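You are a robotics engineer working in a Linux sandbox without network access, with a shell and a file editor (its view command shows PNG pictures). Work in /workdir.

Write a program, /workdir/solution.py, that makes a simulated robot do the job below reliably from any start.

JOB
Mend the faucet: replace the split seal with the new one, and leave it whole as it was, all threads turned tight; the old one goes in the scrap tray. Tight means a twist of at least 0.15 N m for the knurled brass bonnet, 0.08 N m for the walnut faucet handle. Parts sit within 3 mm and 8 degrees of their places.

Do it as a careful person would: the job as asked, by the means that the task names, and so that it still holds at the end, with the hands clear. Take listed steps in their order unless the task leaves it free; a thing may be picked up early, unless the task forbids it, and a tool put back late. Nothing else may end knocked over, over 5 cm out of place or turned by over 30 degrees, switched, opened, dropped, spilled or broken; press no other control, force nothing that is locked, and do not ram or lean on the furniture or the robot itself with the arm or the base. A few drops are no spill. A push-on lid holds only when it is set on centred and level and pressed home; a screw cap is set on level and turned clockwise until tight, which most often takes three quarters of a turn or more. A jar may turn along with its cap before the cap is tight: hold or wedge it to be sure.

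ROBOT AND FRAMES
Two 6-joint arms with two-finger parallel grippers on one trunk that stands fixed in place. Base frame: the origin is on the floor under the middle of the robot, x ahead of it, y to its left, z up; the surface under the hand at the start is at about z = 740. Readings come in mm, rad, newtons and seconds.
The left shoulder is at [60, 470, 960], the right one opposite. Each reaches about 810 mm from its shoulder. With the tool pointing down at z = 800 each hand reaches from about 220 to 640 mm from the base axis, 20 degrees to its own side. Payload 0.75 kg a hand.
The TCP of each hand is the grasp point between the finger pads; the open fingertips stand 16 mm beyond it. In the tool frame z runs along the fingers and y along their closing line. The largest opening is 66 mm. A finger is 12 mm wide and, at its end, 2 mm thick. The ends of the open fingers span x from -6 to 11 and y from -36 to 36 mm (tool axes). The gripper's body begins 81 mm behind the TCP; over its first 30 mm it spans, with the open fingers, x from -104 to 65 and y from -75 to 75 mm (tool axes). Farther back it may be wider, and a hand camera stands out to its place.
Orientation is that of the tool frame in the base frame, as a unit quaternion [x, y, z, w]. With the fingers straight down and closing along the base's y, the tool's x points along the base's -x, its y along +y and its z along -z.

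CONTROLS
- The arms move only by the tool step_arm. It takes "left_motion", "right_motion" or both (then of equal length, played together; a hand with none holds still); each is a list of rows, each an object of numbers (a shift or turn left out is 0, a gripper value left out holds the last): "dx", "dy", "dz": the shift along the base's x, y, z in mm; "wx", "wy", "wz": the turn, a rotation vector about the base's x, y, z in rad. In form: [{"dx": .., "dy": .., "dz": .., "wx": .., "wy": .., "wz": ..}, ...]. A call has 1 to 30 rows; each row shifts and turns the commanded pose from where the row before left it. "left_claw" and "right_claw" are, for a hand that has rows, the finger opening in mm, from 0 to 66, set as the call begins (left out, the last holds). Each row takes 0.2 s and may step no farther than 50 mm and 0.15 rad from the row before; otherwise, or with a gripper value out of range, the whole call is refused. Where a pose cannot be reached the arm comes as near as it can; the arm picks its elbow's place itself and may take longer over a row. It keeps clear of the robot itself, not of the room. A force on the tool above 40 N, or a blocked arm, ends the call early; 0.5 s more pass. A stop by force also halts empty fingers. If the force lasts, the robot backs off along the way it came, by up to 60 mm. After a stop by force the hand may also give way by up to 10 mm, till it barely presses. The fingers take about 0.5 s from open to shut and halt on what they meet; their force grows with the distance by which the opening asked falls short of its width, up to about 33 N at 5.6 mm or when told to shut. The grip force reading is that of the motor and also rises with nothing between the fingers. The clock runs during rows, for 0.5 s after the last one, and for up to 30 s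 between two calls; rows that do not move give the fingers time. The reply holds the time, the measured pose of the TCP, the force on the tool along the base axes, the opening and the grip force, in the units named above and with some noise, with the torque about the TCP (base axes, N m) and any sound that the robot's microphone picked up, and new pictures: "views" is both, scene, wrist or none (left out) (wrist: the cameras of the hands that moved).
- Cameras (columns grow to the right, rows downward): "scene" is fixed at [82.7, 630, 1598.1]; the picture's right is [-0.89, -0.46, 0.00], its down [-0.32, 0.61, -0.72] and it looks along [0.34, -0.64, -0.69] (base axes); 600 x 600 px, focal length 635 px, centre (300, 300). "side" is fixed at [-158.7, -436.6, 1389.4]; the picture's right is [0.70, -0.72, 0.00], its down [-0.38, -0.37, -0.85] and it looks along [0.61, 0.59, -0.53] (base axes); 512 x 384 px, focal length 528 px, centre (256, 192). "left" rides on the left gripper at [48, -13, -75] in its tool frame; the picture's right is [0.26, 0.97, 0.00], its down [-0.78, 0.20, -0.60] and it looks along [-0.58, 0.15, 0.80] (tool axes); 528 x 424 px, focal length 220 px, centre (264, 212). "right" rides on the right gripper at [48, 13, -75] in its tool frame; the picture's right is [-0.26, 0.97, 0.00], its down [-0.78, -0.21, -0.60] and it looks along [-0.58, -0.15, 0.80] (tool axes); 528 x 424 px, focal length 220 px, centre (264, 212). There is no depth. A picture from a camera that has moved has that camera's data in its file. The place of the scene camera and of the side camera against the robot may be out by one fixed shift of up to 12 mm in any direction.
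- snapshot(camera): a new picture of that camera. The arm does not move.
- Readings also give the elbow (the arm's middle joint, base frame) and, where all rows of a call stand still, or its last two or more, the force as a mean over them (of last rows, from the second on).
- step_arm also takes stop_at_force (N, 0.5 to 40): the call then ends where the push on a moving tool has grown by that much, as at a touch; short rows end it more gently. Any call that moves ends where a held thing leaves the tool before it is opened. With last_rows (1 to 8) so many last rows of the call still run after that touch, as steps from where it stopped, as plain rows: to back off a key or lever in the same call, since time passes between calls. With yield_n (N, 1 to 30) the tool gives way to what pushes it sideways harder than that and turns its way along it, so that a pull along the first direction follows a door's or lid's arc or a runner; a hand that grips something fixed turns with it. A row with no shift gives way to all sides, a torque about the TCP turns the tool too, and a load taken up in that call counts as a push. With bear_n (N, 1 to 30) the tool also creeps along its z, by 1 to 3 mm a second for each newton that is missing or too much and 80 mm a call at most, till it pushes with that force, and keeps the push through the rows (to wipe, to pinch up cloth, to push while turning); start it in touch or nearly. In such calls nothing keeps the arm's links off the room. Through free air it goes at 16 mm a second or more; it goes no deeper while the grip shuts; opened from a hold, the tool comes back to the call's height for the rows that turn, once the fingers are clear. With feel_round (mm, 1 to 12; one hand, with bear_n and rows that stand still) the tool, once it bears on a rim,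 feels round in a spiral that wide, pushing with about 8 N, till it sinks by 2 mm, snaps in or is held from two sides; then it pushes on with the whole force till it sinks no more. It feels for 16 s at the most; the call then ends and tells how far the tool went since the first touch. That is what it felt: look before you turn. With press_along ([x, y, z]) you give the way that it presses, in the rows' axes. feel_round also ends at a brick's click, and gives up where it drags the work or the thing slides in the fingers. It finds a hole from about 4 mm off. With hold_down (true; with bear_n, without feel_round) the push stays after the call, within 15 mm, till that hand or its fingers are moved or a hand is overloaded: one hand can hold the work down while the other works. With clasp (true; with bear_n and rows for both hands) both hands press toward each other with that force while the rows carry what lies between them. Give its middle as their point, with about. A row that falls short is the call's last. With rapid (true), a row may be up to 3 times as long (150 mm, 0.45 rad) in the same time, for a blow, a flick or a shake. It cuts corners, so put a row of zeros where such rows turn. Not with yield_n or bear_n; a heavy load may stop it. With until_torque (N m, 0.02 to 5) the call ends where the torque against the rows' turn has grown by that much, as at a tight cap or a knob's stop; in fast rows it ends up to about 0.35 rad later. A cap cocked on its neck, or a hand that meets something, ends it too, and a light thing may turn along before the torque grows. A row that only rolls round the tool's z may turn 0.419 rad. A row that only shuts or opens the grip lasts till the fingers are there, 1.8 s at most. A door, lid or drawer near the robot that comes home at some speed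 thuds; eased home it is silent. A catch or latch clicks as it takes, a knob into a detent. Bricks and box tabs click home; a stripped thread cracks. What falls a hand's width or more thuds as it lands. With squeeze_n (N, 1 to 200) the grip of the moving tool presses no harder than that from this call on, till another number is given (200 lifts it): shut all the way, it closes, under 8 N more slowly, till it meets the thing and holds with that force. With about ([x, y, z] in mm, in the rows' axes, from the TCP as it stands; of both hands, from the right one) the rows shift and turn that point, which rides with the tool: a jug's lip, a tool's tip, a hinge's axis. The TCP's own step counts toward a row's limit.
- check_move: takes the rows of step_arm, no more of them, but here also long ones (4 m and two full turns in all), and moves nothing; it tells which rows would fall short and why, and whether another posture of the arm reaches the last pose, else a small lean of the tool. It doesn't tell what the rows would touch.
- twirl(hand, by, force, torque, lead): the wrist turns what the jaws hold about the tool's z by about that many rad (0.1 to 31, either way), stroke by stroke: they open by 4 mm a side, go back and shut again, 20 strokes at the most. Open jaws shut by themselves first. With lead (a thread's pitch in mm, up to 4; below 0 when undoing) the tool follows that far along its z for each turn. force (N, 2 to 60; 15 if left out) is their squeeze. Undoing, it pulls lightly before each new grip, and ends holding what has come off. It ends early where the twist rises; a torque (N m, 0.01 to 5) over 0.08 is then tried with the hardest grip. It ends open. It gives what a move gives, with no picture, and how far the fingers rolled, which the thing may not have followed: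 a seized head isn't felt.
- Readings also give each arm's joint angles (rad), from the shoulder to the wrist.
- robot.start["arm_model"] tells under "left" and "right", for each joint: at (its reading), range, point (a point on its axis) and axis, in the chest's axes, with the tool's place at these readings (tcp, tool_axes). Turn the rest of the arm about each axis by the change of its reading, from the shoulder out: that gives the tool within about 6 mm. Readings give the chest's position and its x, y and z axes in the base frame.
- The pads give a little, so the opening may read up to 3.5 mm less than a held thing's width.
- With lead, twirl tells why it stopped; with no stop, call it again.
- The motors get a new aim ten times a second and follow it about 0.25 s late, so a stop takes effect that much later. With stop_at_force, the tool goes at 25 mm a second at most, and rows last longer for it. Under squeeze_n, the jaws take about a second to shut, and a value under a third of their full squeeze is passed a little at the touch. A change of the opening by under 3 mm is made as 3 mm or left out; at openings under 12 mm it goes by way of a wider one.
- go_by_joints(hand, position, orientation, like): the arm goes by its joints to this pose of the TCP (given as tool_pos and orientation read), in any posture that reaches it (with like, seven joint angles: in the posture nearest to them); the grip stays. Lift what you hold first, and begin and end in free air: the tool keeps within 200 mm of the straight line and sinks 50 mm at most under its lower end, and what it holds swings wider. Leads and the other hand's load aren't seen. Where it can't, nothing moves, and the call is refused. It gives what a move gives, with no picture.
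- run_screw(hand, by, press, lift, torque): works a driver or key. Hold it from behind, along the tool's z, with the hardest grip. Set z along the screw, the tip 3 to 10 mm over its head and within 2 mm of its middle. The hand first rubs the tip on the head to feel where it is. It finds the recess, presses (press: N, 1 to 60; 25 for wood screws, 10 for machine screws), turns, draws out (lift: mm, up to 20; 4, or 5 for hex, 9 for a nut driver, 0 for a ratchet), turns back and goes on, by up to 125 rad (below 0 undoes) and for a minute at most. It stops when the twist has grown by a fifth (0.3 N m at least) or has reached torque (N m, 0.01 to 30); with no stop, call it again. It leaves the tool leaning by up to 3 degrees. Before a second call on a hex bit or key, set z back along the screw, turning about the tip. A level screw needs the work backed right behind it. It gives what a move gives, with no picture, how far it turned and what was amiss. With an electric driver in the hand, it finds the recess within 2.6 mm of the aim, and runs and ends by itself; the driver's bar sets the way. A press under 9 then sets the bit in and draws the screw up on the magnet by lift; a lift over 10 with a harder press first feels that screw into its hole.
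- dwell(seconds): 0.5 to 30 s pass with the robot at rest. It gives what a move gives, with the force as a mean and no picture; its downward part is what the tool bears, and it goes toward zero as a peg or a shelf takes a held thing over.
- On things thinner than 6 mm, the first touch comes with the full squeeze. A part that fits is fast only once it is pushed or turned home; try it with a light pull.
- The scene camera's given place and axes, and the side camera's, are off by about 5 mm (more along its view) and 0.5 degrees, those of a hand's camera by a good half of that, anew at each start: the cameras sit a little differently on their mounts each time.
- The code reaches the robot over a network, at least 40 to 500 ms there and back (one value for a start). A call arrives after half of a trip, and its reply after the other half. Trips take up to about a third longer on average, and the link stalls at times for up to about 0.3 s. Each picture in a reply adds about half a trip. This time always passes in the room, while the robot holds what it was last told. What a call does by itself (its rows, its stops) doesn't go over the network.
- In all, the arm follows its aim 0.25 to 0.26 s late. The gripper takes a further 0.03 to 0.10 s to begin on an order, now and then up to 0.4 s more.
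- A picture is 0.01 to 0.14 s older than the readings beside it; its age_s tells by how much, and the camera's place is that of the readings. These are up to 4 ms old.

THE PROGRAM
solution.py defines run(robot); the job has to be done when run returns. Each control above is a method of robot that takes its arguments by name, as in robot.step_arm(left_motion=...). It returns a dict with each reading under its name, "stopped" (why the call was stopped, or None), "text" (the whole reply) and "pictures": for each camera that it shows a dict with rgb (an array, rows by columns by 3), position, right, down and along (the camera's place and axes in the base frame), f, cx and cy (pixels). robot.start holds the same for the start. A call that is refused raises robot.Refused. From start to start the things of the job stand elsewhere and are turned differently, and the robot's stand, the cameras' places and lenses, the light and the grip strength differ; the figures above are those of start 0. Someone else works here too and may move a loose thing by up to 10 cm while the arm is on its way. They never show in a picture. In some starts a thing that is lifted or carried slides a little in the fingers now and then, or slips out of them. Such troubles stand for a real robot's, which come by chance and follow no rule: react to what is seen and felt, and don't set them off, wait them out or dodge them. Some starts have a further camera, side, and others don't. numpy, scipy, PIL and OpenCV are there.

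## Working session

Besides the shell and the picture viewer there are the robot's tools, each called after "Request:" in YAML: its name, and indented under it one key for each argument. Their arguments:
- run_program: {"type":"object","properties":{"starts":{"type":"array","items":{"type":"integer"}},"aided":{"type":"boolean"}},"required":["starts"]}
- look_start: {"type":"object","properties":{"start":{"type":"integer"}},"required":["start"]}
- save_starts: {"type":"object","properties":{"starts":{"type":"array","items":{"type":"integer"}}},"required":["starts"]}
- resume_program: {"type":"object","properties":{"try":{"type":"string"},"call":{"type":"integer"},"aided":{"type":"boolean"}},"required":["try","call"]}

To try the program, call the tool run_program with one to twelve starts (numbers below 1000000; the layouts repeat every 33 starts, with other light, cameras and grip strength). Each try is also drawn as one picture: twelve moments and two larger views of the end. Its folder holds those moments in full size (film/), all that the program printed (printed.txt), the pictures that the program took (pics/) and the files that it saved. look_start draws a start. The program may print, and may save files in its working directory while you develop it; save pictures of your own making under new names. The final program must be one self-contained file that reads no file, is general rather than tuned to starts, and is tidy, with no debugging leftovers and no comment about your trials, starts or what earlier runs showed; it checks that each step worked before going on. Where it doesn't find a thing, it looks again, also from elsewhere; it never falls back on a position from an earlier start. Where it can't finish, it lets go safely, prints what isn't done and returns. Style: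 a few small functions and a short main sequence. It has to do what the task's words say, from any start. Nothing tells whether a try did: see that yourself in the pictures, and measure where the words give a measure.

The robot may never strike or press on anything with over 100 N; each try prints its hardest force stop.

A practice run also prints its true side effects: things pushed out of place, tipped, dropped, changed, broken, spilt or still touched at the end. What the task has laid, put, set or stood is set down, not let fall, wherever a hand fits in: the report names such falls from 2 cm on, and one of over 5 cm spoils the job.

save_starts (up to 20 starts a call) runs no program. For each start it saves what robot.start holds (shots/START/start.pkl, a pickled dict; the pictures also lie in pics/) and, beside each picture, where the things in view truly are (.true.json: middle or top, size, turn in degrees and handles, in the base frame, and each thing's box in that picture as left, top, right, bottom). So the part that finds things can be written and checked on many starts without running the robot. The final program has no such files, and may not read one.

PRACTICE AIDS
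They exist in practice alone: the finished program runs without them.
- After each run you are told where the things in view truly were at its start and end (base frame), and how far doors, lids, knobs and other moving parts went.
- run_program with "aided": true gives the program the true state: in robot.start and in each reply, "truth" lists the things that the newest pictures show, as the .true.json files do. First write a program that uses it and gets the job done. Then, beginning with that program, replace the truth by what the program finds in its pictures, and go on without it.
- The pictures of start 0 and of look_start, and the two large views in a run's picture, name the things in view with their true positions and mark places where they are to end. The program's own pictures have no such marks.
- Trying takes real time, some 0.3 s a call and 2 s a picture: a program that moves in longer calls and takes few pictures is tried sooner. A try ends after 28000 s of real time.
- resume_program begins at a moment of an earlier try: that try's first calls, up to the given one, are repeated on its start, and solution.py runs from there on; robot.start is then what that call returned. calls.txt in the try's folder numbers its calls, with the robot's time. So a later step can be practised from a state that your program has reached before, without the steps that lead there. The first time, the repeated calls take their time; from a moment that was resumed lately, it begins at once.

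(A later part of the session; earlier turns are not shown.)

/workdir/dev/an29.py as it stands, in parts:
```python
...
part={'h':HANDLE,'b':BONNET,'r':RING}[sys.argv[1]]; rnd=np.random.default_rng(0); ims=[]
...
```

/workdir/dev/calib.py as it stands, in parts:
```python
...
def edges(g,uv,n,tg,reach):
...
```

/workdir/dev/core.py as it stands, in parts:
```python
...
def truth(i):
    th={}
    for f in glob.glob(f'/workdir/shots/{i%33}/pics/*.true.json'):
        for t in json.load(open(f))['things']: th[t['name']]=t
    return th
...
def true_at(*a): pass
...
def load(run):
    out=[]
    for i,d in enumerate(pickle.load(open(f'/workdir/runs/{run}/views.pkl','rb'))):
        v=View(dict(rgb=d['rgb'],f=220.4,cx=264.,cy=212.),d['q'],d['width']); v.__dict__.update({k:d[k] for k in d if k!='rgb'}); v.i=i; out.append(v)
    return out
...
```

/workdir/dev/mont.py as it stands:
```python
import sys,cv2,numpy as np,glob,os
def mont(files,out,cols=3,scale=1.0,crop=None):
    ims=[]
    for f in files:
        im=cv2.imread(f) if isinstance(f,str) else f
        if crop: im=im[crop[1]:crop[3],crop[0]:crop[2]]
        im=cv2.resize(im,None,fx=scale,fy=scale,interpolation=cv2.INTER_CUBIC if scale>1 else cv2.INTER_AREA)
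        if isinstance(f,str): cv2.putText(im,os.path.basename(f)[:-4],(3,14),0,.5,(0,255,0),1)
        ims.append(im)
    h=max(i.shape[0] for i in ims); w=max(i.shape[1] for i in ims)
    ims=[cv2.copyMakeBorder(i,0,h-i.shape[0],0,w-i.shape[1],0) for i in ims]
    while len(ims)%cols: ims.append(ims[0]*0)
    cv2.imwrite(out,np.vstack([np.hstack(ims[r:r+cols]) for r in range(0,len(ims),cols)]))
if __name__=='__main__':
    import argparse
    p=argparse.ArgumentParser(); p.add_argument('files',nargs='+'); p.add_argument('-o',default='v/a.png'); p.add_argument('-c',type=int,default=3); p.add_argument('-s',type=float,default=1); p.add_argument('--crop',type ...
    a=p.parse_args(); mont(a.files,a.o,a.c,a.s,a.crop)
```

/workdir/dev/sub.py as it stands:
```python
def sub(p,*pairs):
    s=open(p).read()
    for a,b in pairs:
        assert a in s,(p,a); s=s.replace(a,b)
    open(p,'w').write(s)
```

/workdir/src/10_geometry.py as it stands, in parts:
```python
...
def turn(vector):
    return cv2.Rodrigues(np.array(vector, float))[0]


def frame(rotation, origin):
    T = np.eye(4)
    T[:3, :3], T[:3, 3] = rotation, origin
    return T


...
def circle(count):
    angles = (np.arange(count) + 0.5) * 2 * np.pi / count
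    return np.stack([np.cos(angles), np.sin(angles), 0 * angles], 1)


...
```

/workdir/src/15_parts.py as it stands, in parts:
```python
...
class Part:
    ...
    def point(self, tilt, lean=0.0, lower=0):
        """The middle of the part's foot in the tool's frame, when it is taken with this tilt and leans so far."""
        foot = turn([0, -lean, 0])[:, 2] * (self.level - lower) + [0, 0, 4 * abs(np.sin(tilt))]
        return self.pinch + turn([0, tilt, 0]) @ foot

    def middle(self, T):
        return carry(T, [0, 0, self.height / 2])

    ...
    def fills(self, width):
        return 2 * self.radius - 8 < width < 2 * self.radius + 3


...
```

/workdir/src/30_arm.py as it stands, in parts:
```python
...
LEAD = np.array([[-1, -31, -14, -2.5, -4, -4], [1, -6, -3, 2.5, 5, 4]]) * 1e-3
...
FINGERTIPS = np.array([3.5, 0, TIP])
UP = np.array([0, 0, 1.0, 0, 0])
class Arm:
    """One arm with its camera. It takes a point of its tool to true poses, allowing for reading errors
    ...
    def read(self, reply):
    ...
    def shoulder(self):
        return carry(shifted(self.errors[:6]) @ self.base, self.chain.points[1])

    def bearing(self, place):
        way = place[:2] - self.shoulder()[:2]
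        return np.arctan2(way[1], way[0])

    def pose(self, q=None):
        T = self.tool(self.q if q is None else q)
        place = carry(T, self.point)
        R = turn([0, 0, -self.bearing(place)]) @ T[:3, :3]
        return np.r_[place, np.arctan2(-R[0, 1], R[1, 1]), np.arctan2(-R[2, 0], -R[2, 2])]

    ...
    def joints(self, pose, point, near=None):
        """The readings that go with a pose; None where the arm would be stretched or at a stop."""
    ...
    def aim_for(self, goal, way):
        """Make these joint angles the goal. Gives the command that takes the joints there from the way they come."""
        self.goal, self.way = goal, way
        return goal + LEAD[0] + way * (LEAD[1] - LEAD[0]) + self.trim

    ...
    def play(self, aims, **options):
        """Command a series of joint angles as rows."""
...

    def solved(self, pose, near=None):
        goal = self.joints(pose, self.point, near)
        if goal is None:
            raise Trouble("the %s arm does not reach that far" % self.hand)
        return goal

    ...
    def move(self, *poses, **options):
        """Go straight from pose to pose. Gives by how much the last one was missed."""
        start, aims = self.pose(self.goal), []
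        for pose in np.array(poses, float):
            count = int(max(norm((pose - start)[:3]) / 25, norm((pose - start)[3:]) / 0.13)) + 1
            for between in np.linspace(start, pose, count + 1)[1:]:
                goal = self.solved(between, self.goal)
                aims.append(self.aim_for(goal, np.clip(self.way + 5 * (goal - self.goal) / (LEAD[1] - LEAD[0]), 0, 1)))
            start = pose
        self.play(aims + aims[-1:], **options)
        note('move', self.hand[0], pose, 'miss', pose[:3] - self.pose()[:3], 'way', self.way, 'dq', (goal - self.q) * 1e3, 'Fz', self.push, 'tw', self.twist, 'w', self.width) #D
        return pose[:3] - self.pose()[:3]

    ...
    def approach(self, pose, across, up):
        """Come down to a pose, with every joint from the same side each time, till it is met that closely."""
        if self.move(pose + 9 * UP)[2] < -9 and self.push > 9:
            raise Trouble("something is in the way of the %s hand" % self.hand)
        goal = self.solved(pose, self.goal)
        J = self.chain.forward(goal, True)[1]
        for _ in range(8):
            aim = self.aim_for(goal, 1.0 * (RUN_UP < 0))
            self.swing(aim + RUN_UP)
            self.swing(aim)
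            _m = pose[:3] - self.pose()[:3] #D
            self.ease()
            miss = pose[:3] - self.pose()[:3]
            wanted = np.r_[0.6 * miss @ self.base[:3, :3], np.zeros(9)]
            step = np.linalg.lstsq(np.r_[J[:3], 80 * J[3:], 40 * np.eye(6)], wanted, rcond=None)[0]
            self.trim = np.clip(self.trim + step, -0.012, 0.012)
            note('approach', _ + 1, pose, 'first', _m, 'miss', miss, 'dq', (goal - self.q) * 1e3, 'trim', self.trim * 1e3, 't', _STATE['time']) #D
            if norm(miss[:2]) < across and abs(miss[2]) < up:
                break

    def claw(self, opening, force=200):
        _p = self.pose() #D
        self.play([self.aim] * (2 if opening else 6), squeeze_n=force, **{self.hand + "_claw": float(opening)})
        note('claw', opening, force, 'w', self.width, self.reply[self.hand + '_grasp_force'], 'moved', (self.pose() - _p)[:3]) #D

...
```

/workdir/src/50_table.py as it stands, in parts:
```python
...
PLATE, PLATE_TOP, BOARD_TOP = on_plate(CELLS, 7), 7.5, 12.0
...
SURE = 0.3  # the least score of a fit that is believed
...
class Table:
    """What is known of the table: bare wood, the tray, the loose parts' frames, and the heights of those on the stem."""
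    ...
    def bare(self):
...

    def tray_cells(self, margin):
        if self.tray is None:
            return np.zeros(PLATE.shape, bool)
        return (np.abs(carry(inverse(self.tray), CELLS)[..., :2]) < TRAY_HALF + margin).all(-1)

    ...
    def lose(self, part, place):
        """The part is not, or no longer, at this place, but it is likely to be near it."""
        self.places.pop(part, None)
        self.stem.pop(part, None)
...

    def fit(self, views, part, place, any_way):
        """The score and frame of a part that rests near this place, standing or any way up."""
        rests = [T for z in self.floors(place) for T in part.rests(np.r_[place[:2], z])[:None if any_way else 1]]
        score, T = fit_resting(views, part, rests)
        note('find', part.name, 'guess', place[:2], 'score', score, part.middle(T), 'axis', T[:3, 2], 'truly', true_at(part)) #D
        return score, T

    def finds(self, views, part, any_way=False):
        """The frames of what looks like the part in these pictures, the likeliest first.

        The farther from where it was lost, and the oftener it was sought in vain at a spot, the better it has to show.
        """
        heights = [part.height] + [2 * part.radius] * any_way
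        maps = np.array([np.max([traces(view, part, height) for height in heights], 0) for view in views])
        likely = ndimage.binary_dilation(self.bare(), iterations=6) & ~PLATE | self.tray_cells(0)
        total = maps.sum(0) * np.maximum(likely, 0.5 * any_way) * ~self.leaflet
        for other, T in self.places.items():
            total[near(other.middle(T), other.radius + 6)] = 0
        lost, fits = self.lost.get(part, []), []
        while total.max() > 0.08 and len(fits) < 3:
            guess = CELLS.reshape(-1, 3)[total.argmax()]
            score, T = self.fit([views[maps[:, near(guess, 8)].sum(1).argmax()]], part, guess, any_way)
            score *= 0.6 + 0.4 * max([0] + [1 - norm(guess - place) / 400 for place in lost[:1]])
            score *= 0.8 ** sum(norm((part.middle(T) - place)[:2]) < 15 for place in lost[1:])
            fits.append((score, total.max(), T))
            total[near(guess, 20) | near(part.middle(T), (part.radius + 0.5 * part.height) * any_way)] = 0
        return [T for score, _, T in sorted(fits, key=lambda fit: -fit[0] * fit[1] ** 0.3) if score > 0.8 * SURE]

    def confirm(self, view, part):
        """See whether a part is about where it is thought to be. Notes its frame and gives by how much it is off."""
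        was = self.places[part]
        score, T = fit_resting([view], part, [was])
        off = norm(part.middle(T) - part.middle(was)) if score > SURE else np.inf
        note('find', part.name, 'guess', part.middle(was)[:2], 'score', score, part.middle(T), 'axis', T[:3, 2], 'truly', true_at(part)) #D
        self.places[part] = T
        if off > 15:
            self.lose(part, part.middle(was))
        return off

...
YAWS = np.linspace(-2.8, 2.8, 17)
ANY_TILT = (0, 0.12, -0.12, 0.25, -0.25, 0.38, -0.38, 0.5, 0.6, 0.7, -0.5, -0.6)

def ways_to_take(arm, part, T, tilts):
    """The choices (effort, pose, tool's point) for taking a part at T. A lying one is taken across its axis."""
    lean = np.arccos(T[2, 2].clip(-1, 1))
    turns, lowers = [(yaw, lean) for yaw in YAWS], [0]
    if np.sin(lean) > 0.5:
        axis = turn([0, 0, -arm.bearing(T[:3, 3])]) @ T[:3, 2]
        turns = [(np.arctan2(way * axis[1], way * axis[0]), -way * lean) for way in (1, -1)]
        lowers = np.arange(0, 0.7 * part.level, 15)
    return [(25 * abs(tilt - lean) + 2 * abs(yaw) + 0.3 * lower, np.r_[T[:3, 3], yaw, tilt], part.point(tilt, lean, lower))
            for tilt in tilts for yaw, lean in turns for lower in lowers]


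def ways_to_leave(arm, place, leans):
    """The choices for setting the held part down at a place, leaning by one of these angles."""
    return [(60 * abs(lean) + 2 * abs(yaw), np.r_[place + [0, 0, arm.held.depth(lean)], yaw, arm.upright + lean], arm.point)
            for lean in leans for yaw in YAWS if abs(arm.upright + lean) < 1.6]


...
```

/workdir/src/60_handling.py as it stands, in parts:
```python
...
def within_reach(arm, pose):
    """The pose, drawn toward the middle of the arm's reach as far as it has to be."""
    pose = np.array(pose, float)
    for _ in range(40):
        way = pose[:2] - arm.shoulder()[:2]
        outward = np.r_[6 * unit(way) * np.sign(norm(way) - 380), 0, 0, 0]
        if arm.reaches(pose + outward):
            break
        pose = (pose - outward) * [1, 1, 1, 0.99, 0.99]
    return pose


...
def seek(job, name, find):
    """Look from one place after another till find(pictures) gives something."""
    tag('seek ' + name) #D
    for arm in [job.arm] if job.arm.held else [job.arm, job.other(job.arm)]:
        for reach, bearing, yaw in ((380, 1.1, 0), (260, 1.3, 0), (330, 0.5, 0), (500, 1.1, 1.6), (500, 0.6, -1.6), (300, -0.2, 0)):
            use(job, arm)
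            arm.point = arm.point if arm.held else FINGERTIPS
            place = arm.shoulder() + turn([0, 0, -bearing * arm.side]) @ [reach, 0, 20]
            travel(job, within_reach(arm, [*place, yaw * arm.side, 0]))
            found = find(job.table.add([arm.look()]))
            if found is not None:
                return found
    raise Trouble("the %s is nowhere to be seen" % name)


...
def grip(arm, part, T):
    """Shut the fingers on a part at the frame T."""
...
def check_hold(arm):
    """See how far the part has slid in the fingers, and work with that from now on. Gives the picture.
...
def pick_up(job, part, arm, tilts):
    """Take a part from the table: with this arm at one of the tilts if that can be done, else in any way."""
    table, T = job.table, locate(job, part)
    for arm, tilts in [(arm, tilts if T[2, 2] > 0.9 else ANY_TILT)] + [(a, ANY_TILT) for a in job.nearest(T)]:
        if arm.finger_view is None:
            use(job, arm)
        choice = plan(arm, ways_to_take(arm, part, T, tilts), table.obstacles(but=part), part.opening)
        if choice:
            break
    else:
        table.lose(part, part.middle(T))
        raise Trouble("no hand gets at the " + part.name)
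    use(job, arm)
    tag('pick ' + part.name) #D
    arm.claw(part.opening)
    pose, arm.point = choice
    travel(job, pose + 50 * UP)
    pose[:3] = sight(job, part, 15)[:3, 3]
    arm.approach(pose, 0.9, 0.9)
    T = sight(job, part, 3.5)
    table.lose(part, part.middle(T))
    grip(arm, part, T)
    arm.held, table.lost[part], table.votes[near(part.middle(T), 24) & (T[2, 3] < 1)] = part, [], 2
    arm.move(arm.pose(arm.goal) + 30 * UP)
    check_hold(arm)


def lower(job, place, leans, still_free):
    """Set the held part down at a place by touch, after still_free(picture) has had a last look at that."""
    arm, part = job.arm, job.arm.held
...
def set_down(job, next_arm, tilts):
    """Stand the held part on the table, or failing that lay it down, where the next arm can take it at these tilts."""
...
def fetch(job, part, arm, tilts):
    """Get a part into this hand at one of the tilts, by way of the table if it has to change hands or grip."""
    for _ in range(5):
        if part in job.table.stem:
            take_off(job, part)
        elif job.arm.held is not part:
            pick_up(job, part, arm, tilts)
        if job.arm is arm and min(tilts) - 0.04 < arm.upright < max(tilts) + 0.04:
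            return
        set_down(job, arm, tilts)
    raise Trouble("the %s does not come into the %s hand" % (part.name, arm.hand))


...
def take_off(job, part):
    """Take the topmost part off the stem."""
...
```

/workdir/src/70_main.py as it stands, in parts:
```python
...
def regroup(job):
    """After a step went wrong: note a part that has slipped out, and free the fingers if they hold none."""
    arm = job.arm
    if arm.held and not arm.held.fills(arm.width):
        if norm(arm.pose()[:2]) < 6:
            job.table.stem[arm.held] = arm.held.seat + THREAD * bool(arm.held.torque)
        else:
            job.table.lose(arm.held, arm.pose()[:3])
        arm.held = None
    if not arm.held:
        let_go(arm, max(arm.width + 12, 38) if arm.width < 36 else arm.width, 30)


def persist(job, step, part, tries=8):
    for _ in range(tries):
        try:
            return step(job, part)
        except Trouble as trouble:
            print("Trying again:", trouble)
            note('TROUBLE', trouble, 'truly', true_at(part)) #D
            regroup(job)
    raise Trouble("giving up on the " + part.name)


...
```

```bash
cd /workdir; cat > dev/f.sh <<'E'
#!/bin/bash
sed -n "/$2/,\$p" runs/$1/notes.txt | grep "##\|TROUBLE\|STOP\|find \|DROPPED\|grip\|hold\|SHIFT\| set \|SOUND$4" | sed 's/| time.*//; s/; the commanded pose is now the measured one//; s/guess \[[^]]*\] //; s/way \[[^]]*\] //; s/dq \[[^]]*\] //; s/  */ /g; s/\[ /[/g' | cut -c1-160 | head -$3
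E
chmod +x dev/f.sh; dev/f.sh 029_start46 '## on bonnet' 75; tail -22 runs/029_start46/notes.txt | cut -c1-150
```

```text
522 ## on bonnet t=1068
523 ## pick handle t=1068
526 find handle score 0.25 [-138.1 -13.9 15.4] axis [-1. -0.1 0.1] truly [-138. -15. -8.] tilt 85
526 TROUBLE the handle is not where it was truly [-138. -15. -8.] tilt 85
529 ## seek handle t=1083
531 find handle score 0.62 [-137.5 -15.1 13.9] axis [-1. -0.1 0.1] truly [-138. -15. -8.] tilt 85
531 find handle score 0.43 [252. -377.9 17.8] axis [1. -0. 0.1] truly [-138. -15. -8.] tilt 85
531 find handle score 0.25 [-228.4 -77.8 42. ] axis [0. -0. -1.] truly [-138. -15. -8.] tilt 85
531 ## examine handle t=1087
536 find handle score 0.58 [-137.7 -14.3 15.5] axis [-1. -0.1 0.1] truly [-138. -15. -8.] tilt 85
536 ## pick handle t=1108
539 find handle score 0.26 [-137.9 -14.2 15.5] axis [-1. -0.1 0.1] truly [-138. -15. -8.] tilt 85
539 TROUBLE the handle is not where it was truly [-138. -15. -8.] tilt 85
542 ## seek handle t=1121
544 find handle score 0.62 [-137.7 -15.3 13.7] axis [-1. -0.1 0.1] truly [-138. -15. -8.] tilt 85
544 find handle score 0.46 [281.3 -382.6 29.4] axis [0.2 -1. 0.1] truly [-138. -15. -8.] tilt 85
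544 find handle score 0.37 [232.6 -356.2 42. ] axis [0. 0. 1.] truly [-138. -15. -8.] tilt 85
544 ## examine handle t=1126
549 find handle score 0.57 [-137.9 -14.5 15.5] axis [-1. -0.1 0.1] truly [-138. -15. -8.] tilt 85
549 ## pick handle t=1147
552 find handle score 0.25 [-137.9 -14.2 15.5] axis [-1. -0.1 0.1] truly [-138. -15. -8.] tilt 85
552 TROUBLE the handle is not where it was truly [-138. -15. -8.] tilt 85
555 ## seek handle t=1161
557 find handle score 0.62 [-137.5 -15.1 13.7] axis [-1. -0.1 0.1] truly [-138. -15. -8.] tilt 85
557 find handle score 0.47 [284.1 -383.1 29.1] axis [0.2 -1. 0.1] truly [-138. -15. -8.] tilt 85
557 find handle score 0.41 [243.3 -377.6 18. ] axis [1. -0.2 0.1] truly [-138. -15. -8.] tilt 85
557 ## examine handle t=1165
562 find handle score 0.58 [-137.7 -14.4 15.5] axis [-1. -0.1 0.1] truly [-138. -15. -8.] tilt 85
562 ## pick handle t=1186
565 find handle score 0.26 [-138.3 -14.1 15.6] axis [-1. -0.1 0.1] truly [-138. -15. -8.] tilt 85
565 TROUBLE the handle is not where it was truly [-138. -15. -8.] tilt 85
568 ## seek handle t=1200
570 find handle score 0.63 [-137.7 -15.2 13.9] axis [-1. -0.1 0.1] truly [-138. -15. -8.] tilt 85
570 find handle score 0.40 [242.6 -378.1 17.7] axis [1. -0.2 0.1] truly [-138. -15. -8.] tilt 85
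570 find handle score 0.25 [-228.1 -77.3 42. ] axis [0. -0. -1.] truly [-138. -15. -8.] tilt 85
572 find handle score 0.63 [-136.5 -14. 13.5] axis [-1. -0.1 0.1] truly [-138. -15. -8.] tilt 85
572 find handle score 0.58 [253.1 -380.8 15.1] axis [1. -0.1 0.1] truly [-138. -15. -8.] tilt 85
572 find handle score 0.51 [-207.1 -396.2 17.4] axis [0.1 -1. 0.1] truly [-138. -15. -8.] tilt 85
573 ## examine handle t=1228
578 find handle score 0.12 [301.8 -399.1 31.9] axis [0.9 0.4 0.1] truly [-138. -15. -8.] tilt 85
578 ## examine handle t=1242
583 find handle score 0.22 [-211.4 -407.6 28. ] axis [1. 0. 0.1] truly [-138. -15. -8.] tilt 85
586 find handle score 0.52 [-137.7 -15.4 13.9] axis [-1. -0.1 0.1] truly [-138. -15. -8.] tilt 85
586 find handle score 0.22 [187.9 390.1 15. ] axis [0.7 0.7 0.1] truly [-138. -15. -8.] tilt 85
586 find handle score 0.23 [171.5 373.5 18.8] axis [0.7 0.7 0.1] truly [-138. -15. -8.] tilt 85
588 find handle score 0.66 [-137.8 -13.9 14.1] axis [-1. -0.1 0.1] truly [-138. -15. -8.] tilt 85
588 find handle score 0.22 [-233.4 -21.3 16.8] axis [0.1 1. 0.1] truly [-138. -15. -8.] tilt 85
588 find handle score 0.20 [-246. 48.7 28. ] axis [-0.1 -1. 0.1] truly [-138. -15. -8.] tilt 85
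590 find handle score 0.49 [-245.2 146.3 12.8] axis [0.1 1. 0.1] truly [-138. -15. -8.] tilt 85
590 find handle score 0.49 [-247.3 145.9 10.5] axis [0. 1. 0.1] truly [-138. -15. -8.] tilt 85
590 find handle score 0.43 [-245.9 136.7 11.1] axis [0.1 -1. 0.1] truly [-138. -15. -8.] tilt 85
590 ## examine handle t=1311
595 find handle score 0.08 [-253.9 145.6 15.5] axis [0.1 1. 0.1] truly [-138. -15. -8.] tilt 85
595 ## examine handle t=1333
600 find handle score 0.08 [-253.7 143.2 15.3] axis [0.1 1. 0.1] truly [-138. -15. -8.] tilt 85
600 ## examine handle t=1354
605 find handle score 0.08 [-254.5 142.4 16. ] axis [0.1 1. 0.1] truly [-138. -15. -8.] tilt 85
610 find handle score 0.51 [-155.2 -10.5 13.6] axis [1. -0.2 0.1] truly [-138. -15. -8.] tilt 85
610 find handle score 0.19 [-202. -301.7 24.6] axis [-1. -0. 0.1] truly [-138. -15. -8.] tilt 85
610 find handle score 0.24 [-228. -145.6 54. ] axis [0. 0. -1.] truly [-138. -15. -8.] tilt 85
611 ## examine handle t=1412
616 find handle score 0.59 [-137.3 -14.3 14.6] axis [-1. -0.1 0.1] truly [-138. -15. -8.] tilt 85
616 ## pick handle t=1426
619 find handle score 0.61 [-137.7 -13.8 14.7] axis [-1. -0.1 0.1] truly [-138. -15. -8.] tilt 85
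630 find handle score 0.45 [-137.7 -14. 14.7] axis [-1. -0.1 0.1] truly [-138. -15. -8.] tilt 85
631 grip handle point [-37.1 0. 17.4] upright -1.25 truly [-137. -14. -8.] tilt 85
633 hold handle 0.39 [1.1 -0.2 0.4] at [-98.4 -8.9 41.5] truly [-140. -12. 20.] tilt 85
633 ## set handle t=1452
635 view 100 set handle
635 hold handle 0.39 [1.6 -1.2 0.7] at [-116.5 54.4 112. ] truly [-129. 94. 93.] tilt 85
637 view 101 set handle
637 hold handle 0.40 [1.1 -1.1 0.6] at [-115.1 53.5 44.2] truly [-127. 93. 24.] tilt 85
642 set handle [-114.5 52.1 13.2 -0.4 0.2] upright -1.25 truly [-127. 91. -7.] tilt 86
646 view 102 set handle
646 find handle score 0.11 [-115.1 67.4 42. ] axis [0. 0. 1.] truly [-128. 91. -9.] tilt 85

Traceback (most recent call last):
  File "solution.py", line 1451, in run
    persist(job, *steps[0])
    ~~~~~~~^^^^^^^^^^^^^^^^
  File "solution.py", line 1429, in persist
    regroup(job)
    ~~~~~~~^^^^^
  File "solution.py", line 1419, in regroup
    let_go(arm, max(arm.width + 12, 38) if arm.width < 36 else arm.width, 30)
    ~~~~~~^^^^^^^^^^^^^^^^^^^^^^^^^^^^^^^^^^^^^^^^^^^^^^^^^^^^^^^^^^^^^^^^^^^
  File "solution.py", line 1091, in let_go
    arm.move(within_reach(arm, arm.pose(arm.goal) + lift * UP))
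    ~~~~~~~~^^^^^^^^^^^^^^^^^^^^^^^^^^^^^^^^^^^^^^^^^^^^^^^^^^^
  File "solution.py", line 482, in move
    goal = self.solved(between, self.goal)
  File "solution.py", line 470, in solved
    raise Trouble("the %s arm does not reach that far" % self.hand)
<run_path>.Trouble: the left arm does not reach that far

690 claw 49.80 200 w 49.80 0.10 moved [ 0.2  0.4 -0.3]
690 ## end t=1570
```

```bash
cd /workdir; dev/f.sh 029_start50 'DROPPED handle' 7; dev/f.sh 029_start50 '## on bonnet' 32; echo; dev/f.sh 029_start35 'no hand gets' 70 | grep -v "find\|hold"
```

```text
166 DROPPED handle at [-77.9 3.1 159.3 0.3 0.3]
166 TROUBLE INJECTED drop of the handle truly [-76. 1. 0.]
169 ## seek handle t=240
171 find handle score 0.41 [-275.3 -6.6 13.6] axis [0.7 0.7 0.1] truly [-76. 1. 0.]
171 find handle score 0.52 [248.7 -373.4 19.1] axis [1. -0.2 0.1] truly [-76. 1. 0.]
171 find handle score 0.33 [-262.8 105.2 14.4] axis [-0.6 0.8 0.1] truly [-76. 1. 0.]
171 ## examine handle t=243
892 ## on bonnet t=1282
893 TROUBLE no hand gets at the handle truly [-272. -172. -705.] tilt 84
896 ## seek handle t=1288
898 find handle score 0.43 [-254.1 61.3 16.5] axis [-0.1 -1. 0.1] truly [-272. -172. -705.] tilt 84
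898 find handle score 0.34 [-256.9 116.8 24. ] axis [0. 1. 0.1] truly [-272. -172. -705.] tilt 84
898 find handle score 0.55 [257.8 -381.4 15.5] axis [1. -0.2 0.1] truly [-272. -172. -705.] tilt 84
898 ## examine handle t=1291
903 find handle score 0.23 [-265. 48.2 28.7] axis [0. -1. 0.1] truly [-272. -172. -705.] tilt 84
904 ## examine handle t=1320
909 find handle score 0.09 [287.8 -398.4 29.1] axis [-1. -0.1 0. ] truly [-272. -172. -705.] tilt 84
910 ## examine handle t=1344
915 find handle score 0.24 [-254.1 90.7 29.9] axis [-0.1 -1. 0.1] truly [-272. -172. -705.] tilt 84
917 find handle score 0.20 [-62.4 187. 13.5] axis [-0.1 -1. 0.1] truly [-272. -172. -705.] tilt 84
917 find handle score 0.19 [-63.8 291.4 13.7] axis [-0.1 1. 0.1] truly [-272. -172. -705.] tilt 84
917 find handle score 0.30 [215.5 -341.6 15.3] axis [1. 0.1 0.1] truly [-272. -172. -705.] tilt 84
919 find handle score 0.29 [-250.5 64.1 11.9] axis [-0. -1. 0.1] truly [-272. -172. -705.] tilt 84
919 find handle score 0.24 [-250.4 47. 12.2] axis [-0.1 -1. 0.1] truly [-272. -172. -705.] tilt 84
919 find handle score 0.27 [76.3 326.4 11.7] axis [-1. 0.2 0.1] truly [-272. -172. -705.] tilt 84
921 find handle score 0.26 [-26. -68.4 15.1] axis [-0.8 0.6 0.1] truly [-272. -172. -705.] tilt 84
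921 find handle score 0.24 [-29.3 257.6 12.9] axis [-0.9 0.5 0.1] truly [-272. -172. -705.] tilt 84
922 ## examine handle t=1398
927 find handle score 0.10 [-11.8 -37.4 16.6] axis [-1. 0. 0.1] truly [-272. -172. -705.] tilt 84
930 find handle score 0.41 [-257.3 148.8 18. ] axis [-0.9 0.4 0.1] truly [-272. -172. -705.] tilt 84
930 find handle score 0.34 [-237.4 188.4 25. ] axis [0. 1. 0.1] truly [-272. -172. -705.] tilt 84
930 find handle score 0.28 [-234.6 257.9 28.1] axis [0. -1. 0.1] truly [-272. -172. -705.] tilt 84
930 ## examine handle t=1423
935 find handle score 0.26 [-259.9 129.3 17.3] axis [-0.1 -1. 0.1] truly [-272. -172. -705.] tilt 84
935 ## examine handle t=1444
940 find handle score 0.23 [-259.8 207.8 30.2] axis [-0.6 0.8 0.1] truly [-272. -172. -705.] tilt 84
942 find handle score 0.25 [38.9 406.5 13.5] axis [-1. -0.1 0.1] truly [-272. -172. -705.] tilt 84
945 find handle score 0.42 [-254.7 -227.8 27.5] axis [-0.1 1. 0.1] truly [-272. -172. -705.] tilt 84
945 find handle score 0.38 [-253.6 -99.6 13.4] axis [-0. -1. 0.1] truly [-272. -172. -705.] tilt 84

378 TROUBLE no hand gets at the friction ring truly [-5. 225. -2.] tilt 90 (old)
381 ## seek friction ring t=607
383 ## examine friction ring t=610
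389 ## pick friction ring t=627
419 grip friction ring point [11.3 0. 19. ] upright 1.47 truly [-5. 224. -1.] tilt 90
421 ## set friction ring t=662
423 view 61 set friction ring
423 SHIFTED 0.44 [0.2 -0.8 0.6] [8.7 300.8 101.6]
425 view 62 set friction ring
436 STOP stopped in row 2 (left hand): the held thing left the tool [10.9 303.9 1.9 -1. 0.9] 0.00 
436 TROUBLE the left arm was stopped (stopped in row 2 (left hand): the held thing left the tool) truly [12. 294. 0.]
439 ## seek friction ring t=685
441 ## examine friction ring t=690
447 ## pick friction ring t=707
468 grip friction ring point [4.6 0. 18.2] upright 0.02 truly [12. 294. 0.]
470 ## put friction ring t=731
499 ## on friction ring t=762
500 ## pick bonnet t=762
512 grip bonnet point [-0.1 -0. 22.7] upright 0.01 truly [-94. 109. 0.] tilt 1
514 ## put bonnet t=779
515 SOUND ['heard: thud']
515 STOP stopped in row 7 (left hand): the held thing left the tool [-90.6 105.3 164.1 1. 0. ] 0.00 
515 TROUBLE the left arm was stopped (stopped in row 7 (left hand): the held thing left the tool) truly [-89. 49. 0.] tilt 90
518 ## seek bonnet t=786
520 ## examine bonnet t=790
525 ## pick bonnet t=804
537 grip bonnet point [19.7 0. 6.3] upright 1.46 truly [-89. 50. -1.] tilt 90
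539 ## set bonnet t=824
542 view 81 set bonnet
544 view 82 set bonnet
550 set bonnet [-117.1 113.2 5.9 2.8 0.9] upright 1.46 truly [-119. 119. 0.] tilt 22
554 view 83 set bonnet
554 ## seek bonnet t=848
557 ## examine bonnet t=858
562 ## pick bonnet t=872
580 grip bonnet point [1.7 -0. 22.3] upright 0.01 truly [-117. 111. 0.]
```

```bash
cd /workdir; sed -n '/646 find handle/,$p' runs/029_start46/notes.txt | grep -v "view\|find" | sed 's/way \[[^]]*\] //; s/  */ /g; s/\[ /[/g' | cut -c1-170 | head -48; sed -n '/DROPPED handle/,/take bonnet/p' runs/029_start50/notes.txt | grep -v view | sed 's/way \[[^]]*\] //; s/dq \[[^]]*\] //; s/  */ /g; s/\[ /[/g' | cut -c1-150
cat > /tmp/v1.py <<'E'
import sys; sys.path.insert(0,'dev')
from core import *
A=[v for v in load('029_start46') if v.tag=='pick handle']; B=[v for v in load('029_start50') if v.tag in('seek handle','examine handle')]
cv2.imwrite('v/a.png',np.vstack([np.hstack([v.rgb[...,::-1] for v in r]) for r in (A[:1]+A[4:6],B[:3])]))
E
python3 /tmp/v1.py
```

```text
646 ## seek handle t=1484
647 move l [-186.5 20.2 240.2 0. 0. ] miss [2.7 -2.5 2.9] dq [-3.4 7. -19.1 0. 8.9 -2.8] Fz -4.80 tw 0.03 w 49.50
648 ## examine handle t=1489
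649 claw 60 200 w 59.50 0.00 moved [0.2 0.1 0.1]
650 move l [-127. 91.8 125. -1. 0. ] miss [0.3 -0.7 1.2] dq [-0.5 0.2 -5.2 2.4 5.8 3.4] Fz 4.40 tw 0.00 w 59.50
652 move l [-127. 91.8 125. 1. 0. ] miss [-0.6 -1. -1. ] dq [3.9 4.4 -2.1 -1.8 0. -1. ] Fz 5.60 tw -0.02 w 59.50
653 ## pick handle t=1508
654 claw 49.60 200 w 49.50 0.10 moved [0.2 0.3 -0.3]
655 move l [-113.3 51.9 61.9 -0.3 0.2] miss [-1.7 -0.7 -0.2] dq [2.5 0.5 -1. 5.5 5.5 -3.5] Fz 6.20 tw -0.08 w 49.50
657 move l [-113.4 52.6 20.6 -0.3 0.2] miss [-2.8 0.8 -2. ] dq [-1.2 3.8 2.6 23.2 5.4 -22.8] Fz 4.10 tw 0.04 w 49.50
660 approach 1 [-113.4 52.6 11.6 -0.3 0.2] first [-1.8 0.2 -1.1] miss [-0.9 0.5 -1.1] dq [0.6 2.1 -3.7 -19.3 10.2 20.5] trim [2.2 2.2 8.8 1.2 -8. 1.3] t 1524.70
663 approach 2 [-113.4 52.6 11.6 -0.3 0.2] first [-0.9 -0.4 -0.6] miss [-0.8 0.1 -0.6] dq [-1.5 1.4 -5.7 -9.8 15.7 11.9] trim [3.3 2.9 9.6 1.8 -8.9 1.5] t 1528.50
665 claw 0 200 w 29.80 25.60 moved [0.6 -0.4 0.3]
665 grip handle point [-63.9 -0. 28.5] upright -1.22 truly [-127. 91. -9.] tilt 86
666 move l [-112.9 54.2 41.3 -0.3 0.3] miss [2.1 0.6 0.2] dq [-8. 2.3 -7.9 -0.6 11.5 -6.7] Fz -10.40 tw 0.02 w 29.80
667 hold handle 0.51 [-0.3 -0. 0.1] at [-115. 53.5 40.9] truly [-130. 92. 21.] tilt 86
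667 ## set handle t=1534
668 move l [-114. 52. 110. -0.7 0. ] miss [-0.6 0.3 0.8] dq [-1.3 0.1 -3.9 2.6 8.8 -6.9] Fz -7.10 tw 0.09 w 29.80
669 hold handle 0.54 [-0.1 -0.1 -0.1] at [-113.4 51.3 109.4] truly [-113. 90. 90.] tilt 71
669 covered 0.99
670 move l [-114. 52. 31.2 -0.7 -1.1] miss [1.1 0.1 4.2] dq [-2.5 -4.5 -5.2 -2.1 11.3 -0.7] Fz 3.20 tw -0.02 w 29.80
671 hold handle 0.58 [-0.1 0. -0.1] at [-114.5 52.1 27.1] truly [-115. 56. 24.] tilt 7
671 SHIFTED 0.65 [0. 0.1 1. ] [-116.3 50.9 27. ]
671 covered 0.39
672 move l [-114. 52. 17.4 -0.7 -1.1] miss [1.3 -0.1 4.3] dq [-3.4 -6.9 -3.1 0.8 8.7 3.2] Fz 5.50 tw 0.00 w 29.80
675 approach 1 [-114. 52. 8.4 -0.7 -1.1] first [1.2 0.7 3.8] miss [2. 0.5 5.9] dq [-1.9 -4.8 -7.1 -9.7 17.1 -7.9] trim [0.9 -4.3 11.1 -1.1 -4.6 -2.1] t 1549.50
678 approach 2 [-114. 52. 8.4 -0.7 -1.1] first [0.3 0.7 0.3] miss [0.9 0.6 1.1] dq [0.2 2.2 -3.8 -6.4 7. -0.8] trim [-0.4 -6. 12. -2.2 -4.2 -3.1] t 1553.40
679 move l [-114. 52. -0.6 -0.7 -1.1] miss [-0.3 1.1 -3. ] dq [-2.5 13.6 -11.3 3.8 9.1 5.2] Fz 8.90 tw -0.11 w 29.80
679 set handle [-113.7 50.9 2.3 -0.7 -1.1] upright -1.24 truly [-114. 56. -1.] tilt 7
681 claw 49.60 200 w 49.80 0.10 moved [-0.2 0.5 -2.5]
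682 move l [-113.7 50.9 50.3 -0.7 -1.1] miss [-0. -1.7 2.9] dq [1.2 -1.2 -9.4 1.3 10.1 4.9] Fz -7.50 tw -0.06 w 49.80
683 ## seek handle t=1559
683 TROUBLE the left arm does not reach that far truly [-116. 51. 0.]
685 claw 49.80 200 w 49.80 0.00 moved [-0. 0.5 -0.3]
686 move l [-112.5 71.9 143.5 -0.8 -1.1] miss [0.1 -3.2 3.5] dq [1.6 2.5 -20.7 -0.4 13.9 5.6] Fz -6.50 tw -0.06 w 49.80
686 ## seek handle t=1565
686 TROUBLE the left arm does not reach that far truly [-116. 51. 0.]
688 claw 49.80 200 w 49.80 0.10 moved [0.3 0.3 -0. ]
688 GAVE UP Traceback (most recent call last):
 File "solution.py", line 1425, in persist
 return step(job, part)
 File "solution.py", line 1391, in mount
 fetch(job, part, arm, mounting_tilts(job, part))
 ~~~~~^^^^^^^^^^^^^^^^^^^^^^^^^^^^^^^^^^^^^^^^^^^
 File "solution.py", line 1180, in fetch
 pick_up(job, part, arm, tilts)
 ~~~~~~~^^^^^^^^^^^^^^^^^^^^^^^
 File "solution.py", line 1103, in pick_up
166 DROPPED handle at [-77.9 3.1 159.3 0.3 0.3]
166 TROUBLE INJECTED drop of the handle truly [-76. 1. 0.]
168 claw 38 200 w 38.10 0.10 moved [-0.5 -0.3 0. ]
169 move l [-77.9 3.1 189.3 0.3 0.3] miss [2.9 1.4 3. ] Fz -6.60 tw -0.01 w 38.10
169 ## seek handle t=240
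170 move l [-237.4 72.1 241.7 0. 0. ] miss [-0.2 1.8 -1.5] Fz 0.30 tw -0.01 w 38.10
171 find handle guess [-254. 28.] score 0.41 [-275.3 -6.6 13.6] axis [0.7 0.7 0.1] truly [-76. 1. 0.]
171 find handle guess [230. -336.] score 0.52 [248.7 -373.4 19.1] axis [1. -0.2 0.1] truly [-76. 1. 0.]
171 find handle guess [-262. 124.] score 0.33 [-262.8 105.2 14.4] axis [-0.6 0.8 0.1] truly [-76. 1. 0.]
171 ## examine handle t=243
172 claw 60 200 w 60.20 0.10 moved [-0.2 0.6 0.5]
173 move l [-275.3 -6.6 125. -1. 0. ] miss [1.4 1.4 -0.5] Fz 4.30 tw 0.01 w 60.20
175 move l [-275.3 -6.6 125. 1. 0. ] miss [1.7 3.3 -1.3] Fz 4.50 tw -0.07 w 60.20
176 find handle guess [-275.3 -6.6] score 0.32 [-258.2 -1.4 16.3] axis [0.1 -1. 0.1] truly [-76. 1. 0.]
176 ## take bonnet t=260
```

View /workdir/v/a.png

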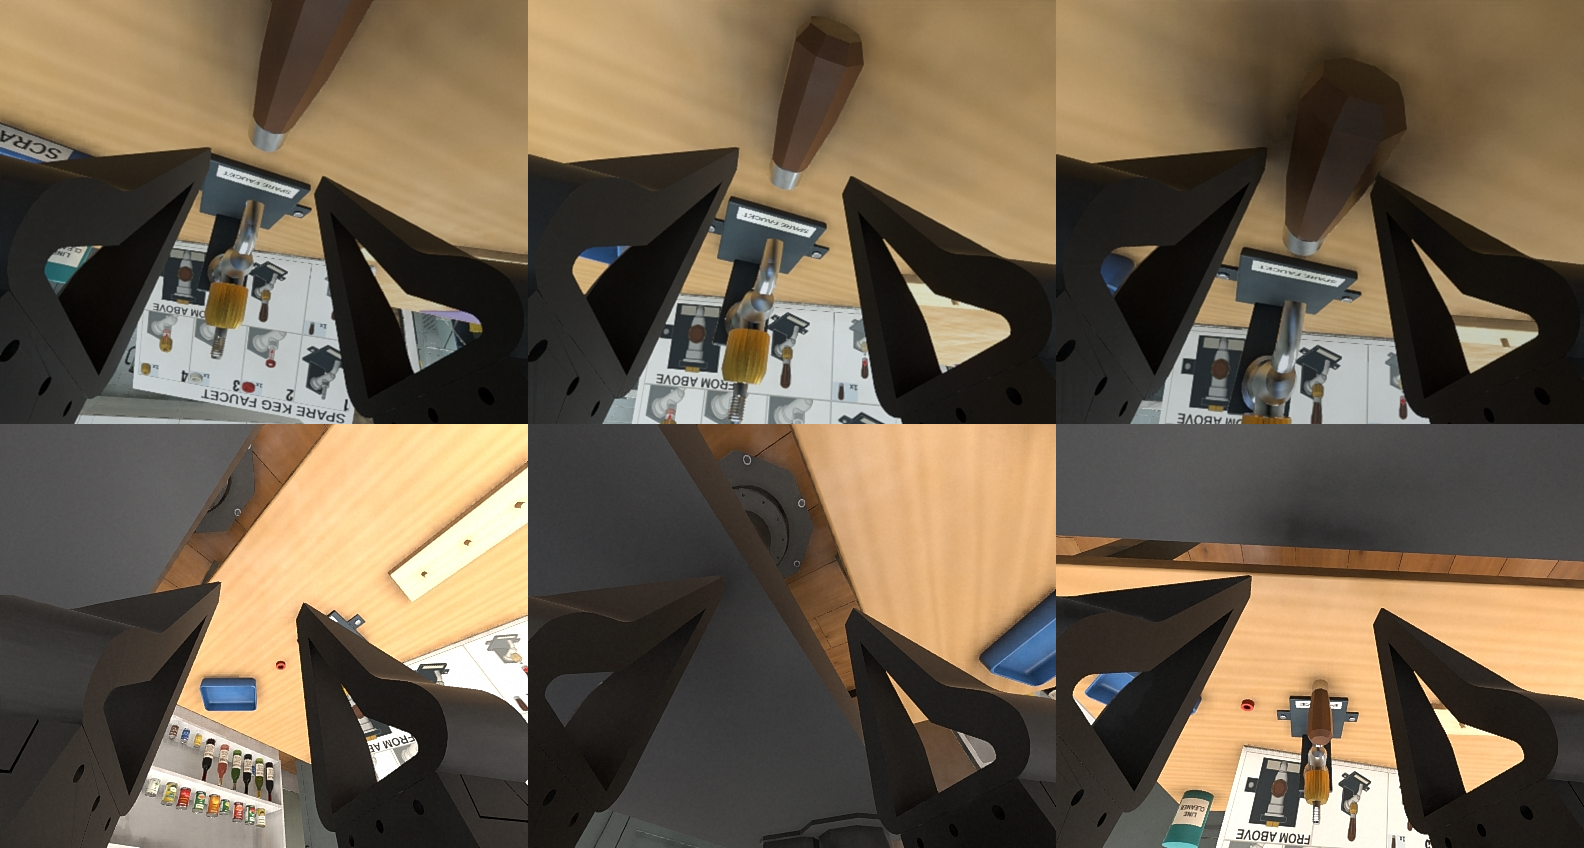

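```bash
cd /workdir; python3 - <<'E'
import sys; sys.path.insert(0,'dev')
from sub import sub
sub('src/30_arm.py',
('''        """Go straight from pose to pose. Gives by how much the last one was missed."""
        start, aims = self.pose(self.goal), []
''','''        """Go straight from pose to pose. Gives by how much the last one was missed."""
        start, end, aims = self.pose(self.goal), self.solved(poses[-1]), []
'''),
('''                goal = self.solved(between, self.goal)
                aims.append(self.aim_for(goal, np.clip(self.way + 5 * (goal - self.goal) / (LEAD[1] - LEAD[0]), 0, 1)))
            start = pose
        self.play(aims + aims[-1:], **options)
''','''                goal = self.joints(between, self.point, self.goal)
                if goal is not None:
                    aims.append(self.aim_for(goal, np.clip(self.way + 5 * (goal - self.goal) / (LEAD[1] - LEAD[0]), 0, 1)))
            start = pose
        self.play(aims + [self.aim_for(end, self.way)], **options)
'''),
("'dq', (goal - self.q) * 1e3, 'Fz'","'dq', (end - self.q) * 1e3, 'Fz'"),
('''    def solved(self, pose, near=None):
        goal = self.joints(pose, self.point, near)
''','''    def solved(self, pose):
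        goal = self.joints(pose, self.point)
'''),
("        goal = self.solved(pose, self.goal)\n","        goal = self.solved(pose)\n"),
)
s=open('src/50_table.py').read()
a=s.index('def ways_to_take('); b=s.index('def ways_to_leave(')
s=s[:a]+'''def ways_to_take(arm, part, T, tilts):
    """The choices (effort, pose, tool's point) for taking a part at T.

    A lying one is taken across its axis, at any place along it, or failing that by its ends if it is as long as thick.
    """
    lean, axis = np.arccos(T[2, 2].clip(-1, 1)), turn([0, 0, -arm.bearing(T[:3, 3])]) @ T[:3, 2]
    grips = [(0, yaw, lean, 0, 0) for yaw in YAWS]
    if np.sin(lean) > 0.5:
        grips = [(0.3 * lower, np.arctan2(way * axis[1], way * axis[0]), -way * lean, lower, 0)
                 for way in (1, -1) for lower in np.arange(0, 0.7 * part.level, 15)]
        grips += [(150, np.arctan2(way * axis[0], -way * axis[1]), 0, part.level, way * part.height / 2)
                  for way in (1, -1) if part.fills(part.height)]
    return [(effort + 25 * abs(tilt - lean) + 2 * abs(yaw), np.r_[T[:3, 3], yaw, tilt], part.point(tilt, lean, lower) + [0, aside, 0])
            for tilt in tilts for effort, yaw, lean, lower, aside in grips]


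'''+s[b:]
open('src/50_table.py','w').write(s)
sub('src/50_table.py',
('''    def tray_cells(self, margin):''','''    def top(self):
        """The cells that lie well within the table's edges."""
        patches = ndimage.label(self.bare())[0]
        largest = np.argwhere(patches == 1 + np.bincount(patches.ravel())[1:].argmax())
        hull = cv2.fillConvexPoly(np.zeros(PLATE.shape, np.uint8), cv2.convexHull(np.int32(largest[:, ::-1])), 1)
        return ndimage.binary_erosion(hull, iterations=2)

    def tray_cells(self, margin):'''),
("np.maximum(likely, 0.5 * any_way) * ~self.leaflet","np.maximum(likely, 0.5 * any_way) * (self.top() & ~self.leaflet)"),
("if score > SURE else np.inf","if score > SURE * (1 if was[2, 2] > 0.9 else 0.6) else np.inf"),
)
sub('src/60_handling.py',
('''    for _ in range(40):
        way''','''    for _ in range(60):
        way'''),
("[1, 1, 1, 0.99, 0.99]","[1, 1, 1, 0.99, 0.98]"),
('''            arm.point = arm.point if arm.held else FINGERTIPS
''','''            if not arm.held:
                arm.claw(60)
                arm.point = FINGERTIPS
'''),
('''    """Take a part from the table: with this arm at one of the tilts if that can be done, else in any way."""
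''','''    """Take a part from the table: with this arm at one of the tilts if that can be done, else in any way.

    A part that has to be taken by its ends is only moved to where the hand gets at its sides.
    """
'''),
('''    table.lose(part, part.middle(T))
    grip(arm, part, T)
''','''    table.lose(part, part.middle(T))
    by_ends = abs(arm.point[1]) > 1
    grip(arm, part, frame(np.eye(3), part.middle(T) - [0, 0, part.radius]) if by_ends else T)
'''),
('''    arm.move(arm.pose(arm.goal) + 30 * UP)
    check_hold(arm)
''','''    arm.move(arm.pose(arm.goal) + 30 * UP)
    check_hold(arm)
    if by_ends:
        set_down(job, arm, ANY_TILT)
        table.lose(part, arm.pose()[:3])
'''),
('''    for _ in range(5):
        if part in job.table.stem:
            take_off(job, part)
        elif job.arm.held is not part:
            pick_up(job, part, arm, tilts)
        if job.arm is arm and min(tilts) - 0.04 < arm.upright < max(tilts) + 0.04:
            return
        set_down(job, arm, tilts)
''','''    for _ in range(10):
        if part in job.table.stem:
            take_off(job, part)
        elif job.arm.held is not part:
            pick_up(job, part, arm, tilts)
        elif job.arm is arm and min(tilts) - 0.04 < arm.upright < max(tilts) + 0.04:
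            return
        else:
            set_down(job, arm, tilts)
'''),
)
sub('src/70_main.py',
('''    for _ in range(tries):
        try:
            return step(job, part)''','''    for attempt in range(tries):
        try:
            if attempt:
                regroup(job)
            return step(job, part)'''),
('''truly', true_at(part)) #D
            regroup(job)
''','''truly', true_at(part)) #D
'''))
E
cat > /tmp/v1.py <<'E'
import sys; sys.path.insert(0,'dev')
from core import *
class R:
    def __init__(s,i): s.start=pickle.load(open(f'/workdir/shots/{i%33}/start.pkl','rb'))
ims=[]
import os
for run in sorted(r for r in os.listdir('runs') if r[:3] in('027','029')):
    V=load(run); F0=V[-1].F0; arm=Arm(R(int(run[9:])),'left'); arm.base=frame(np.eye(3),-F0)
    sv=[v for v in V[:8] if v.tag=='survey' and v.hand=='left']; t=Table(sv,arm.shoulder())
    im=np.uint8(np.stack([t.top()*120+t.deck*60,t.bare()*200,t.leaflet*255+t.tray_cells(0)*128],-1)); c=(np.array(V[-1].truth['new seal']['centre'] if 0 else truth(int(run[9:]))['new seal']['centre'])-F0)
    cv2.circle(im,(int((c[1]+520)/4),int((c[0]+330)/4)),2,(255,255,255),-1); ims.append(im[::-1,::-1])
cv2.imwrite('v/a.png',cv2.resize(np.vstack([np.hstack(ims[i:i+4]) for i in range(0,16,4)]),None,fx=1.4,fy=1.4))
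E
python3 /tmp/v1.py & python3 dev/an29.py b; wait
```

```text
027_start62 [23, 47]
027_start40 [17, 53]
027_start44 [16, 54]
027_start45 [20, 50]
027_start41 [29, 41]
027_start53 [17, 53]
```

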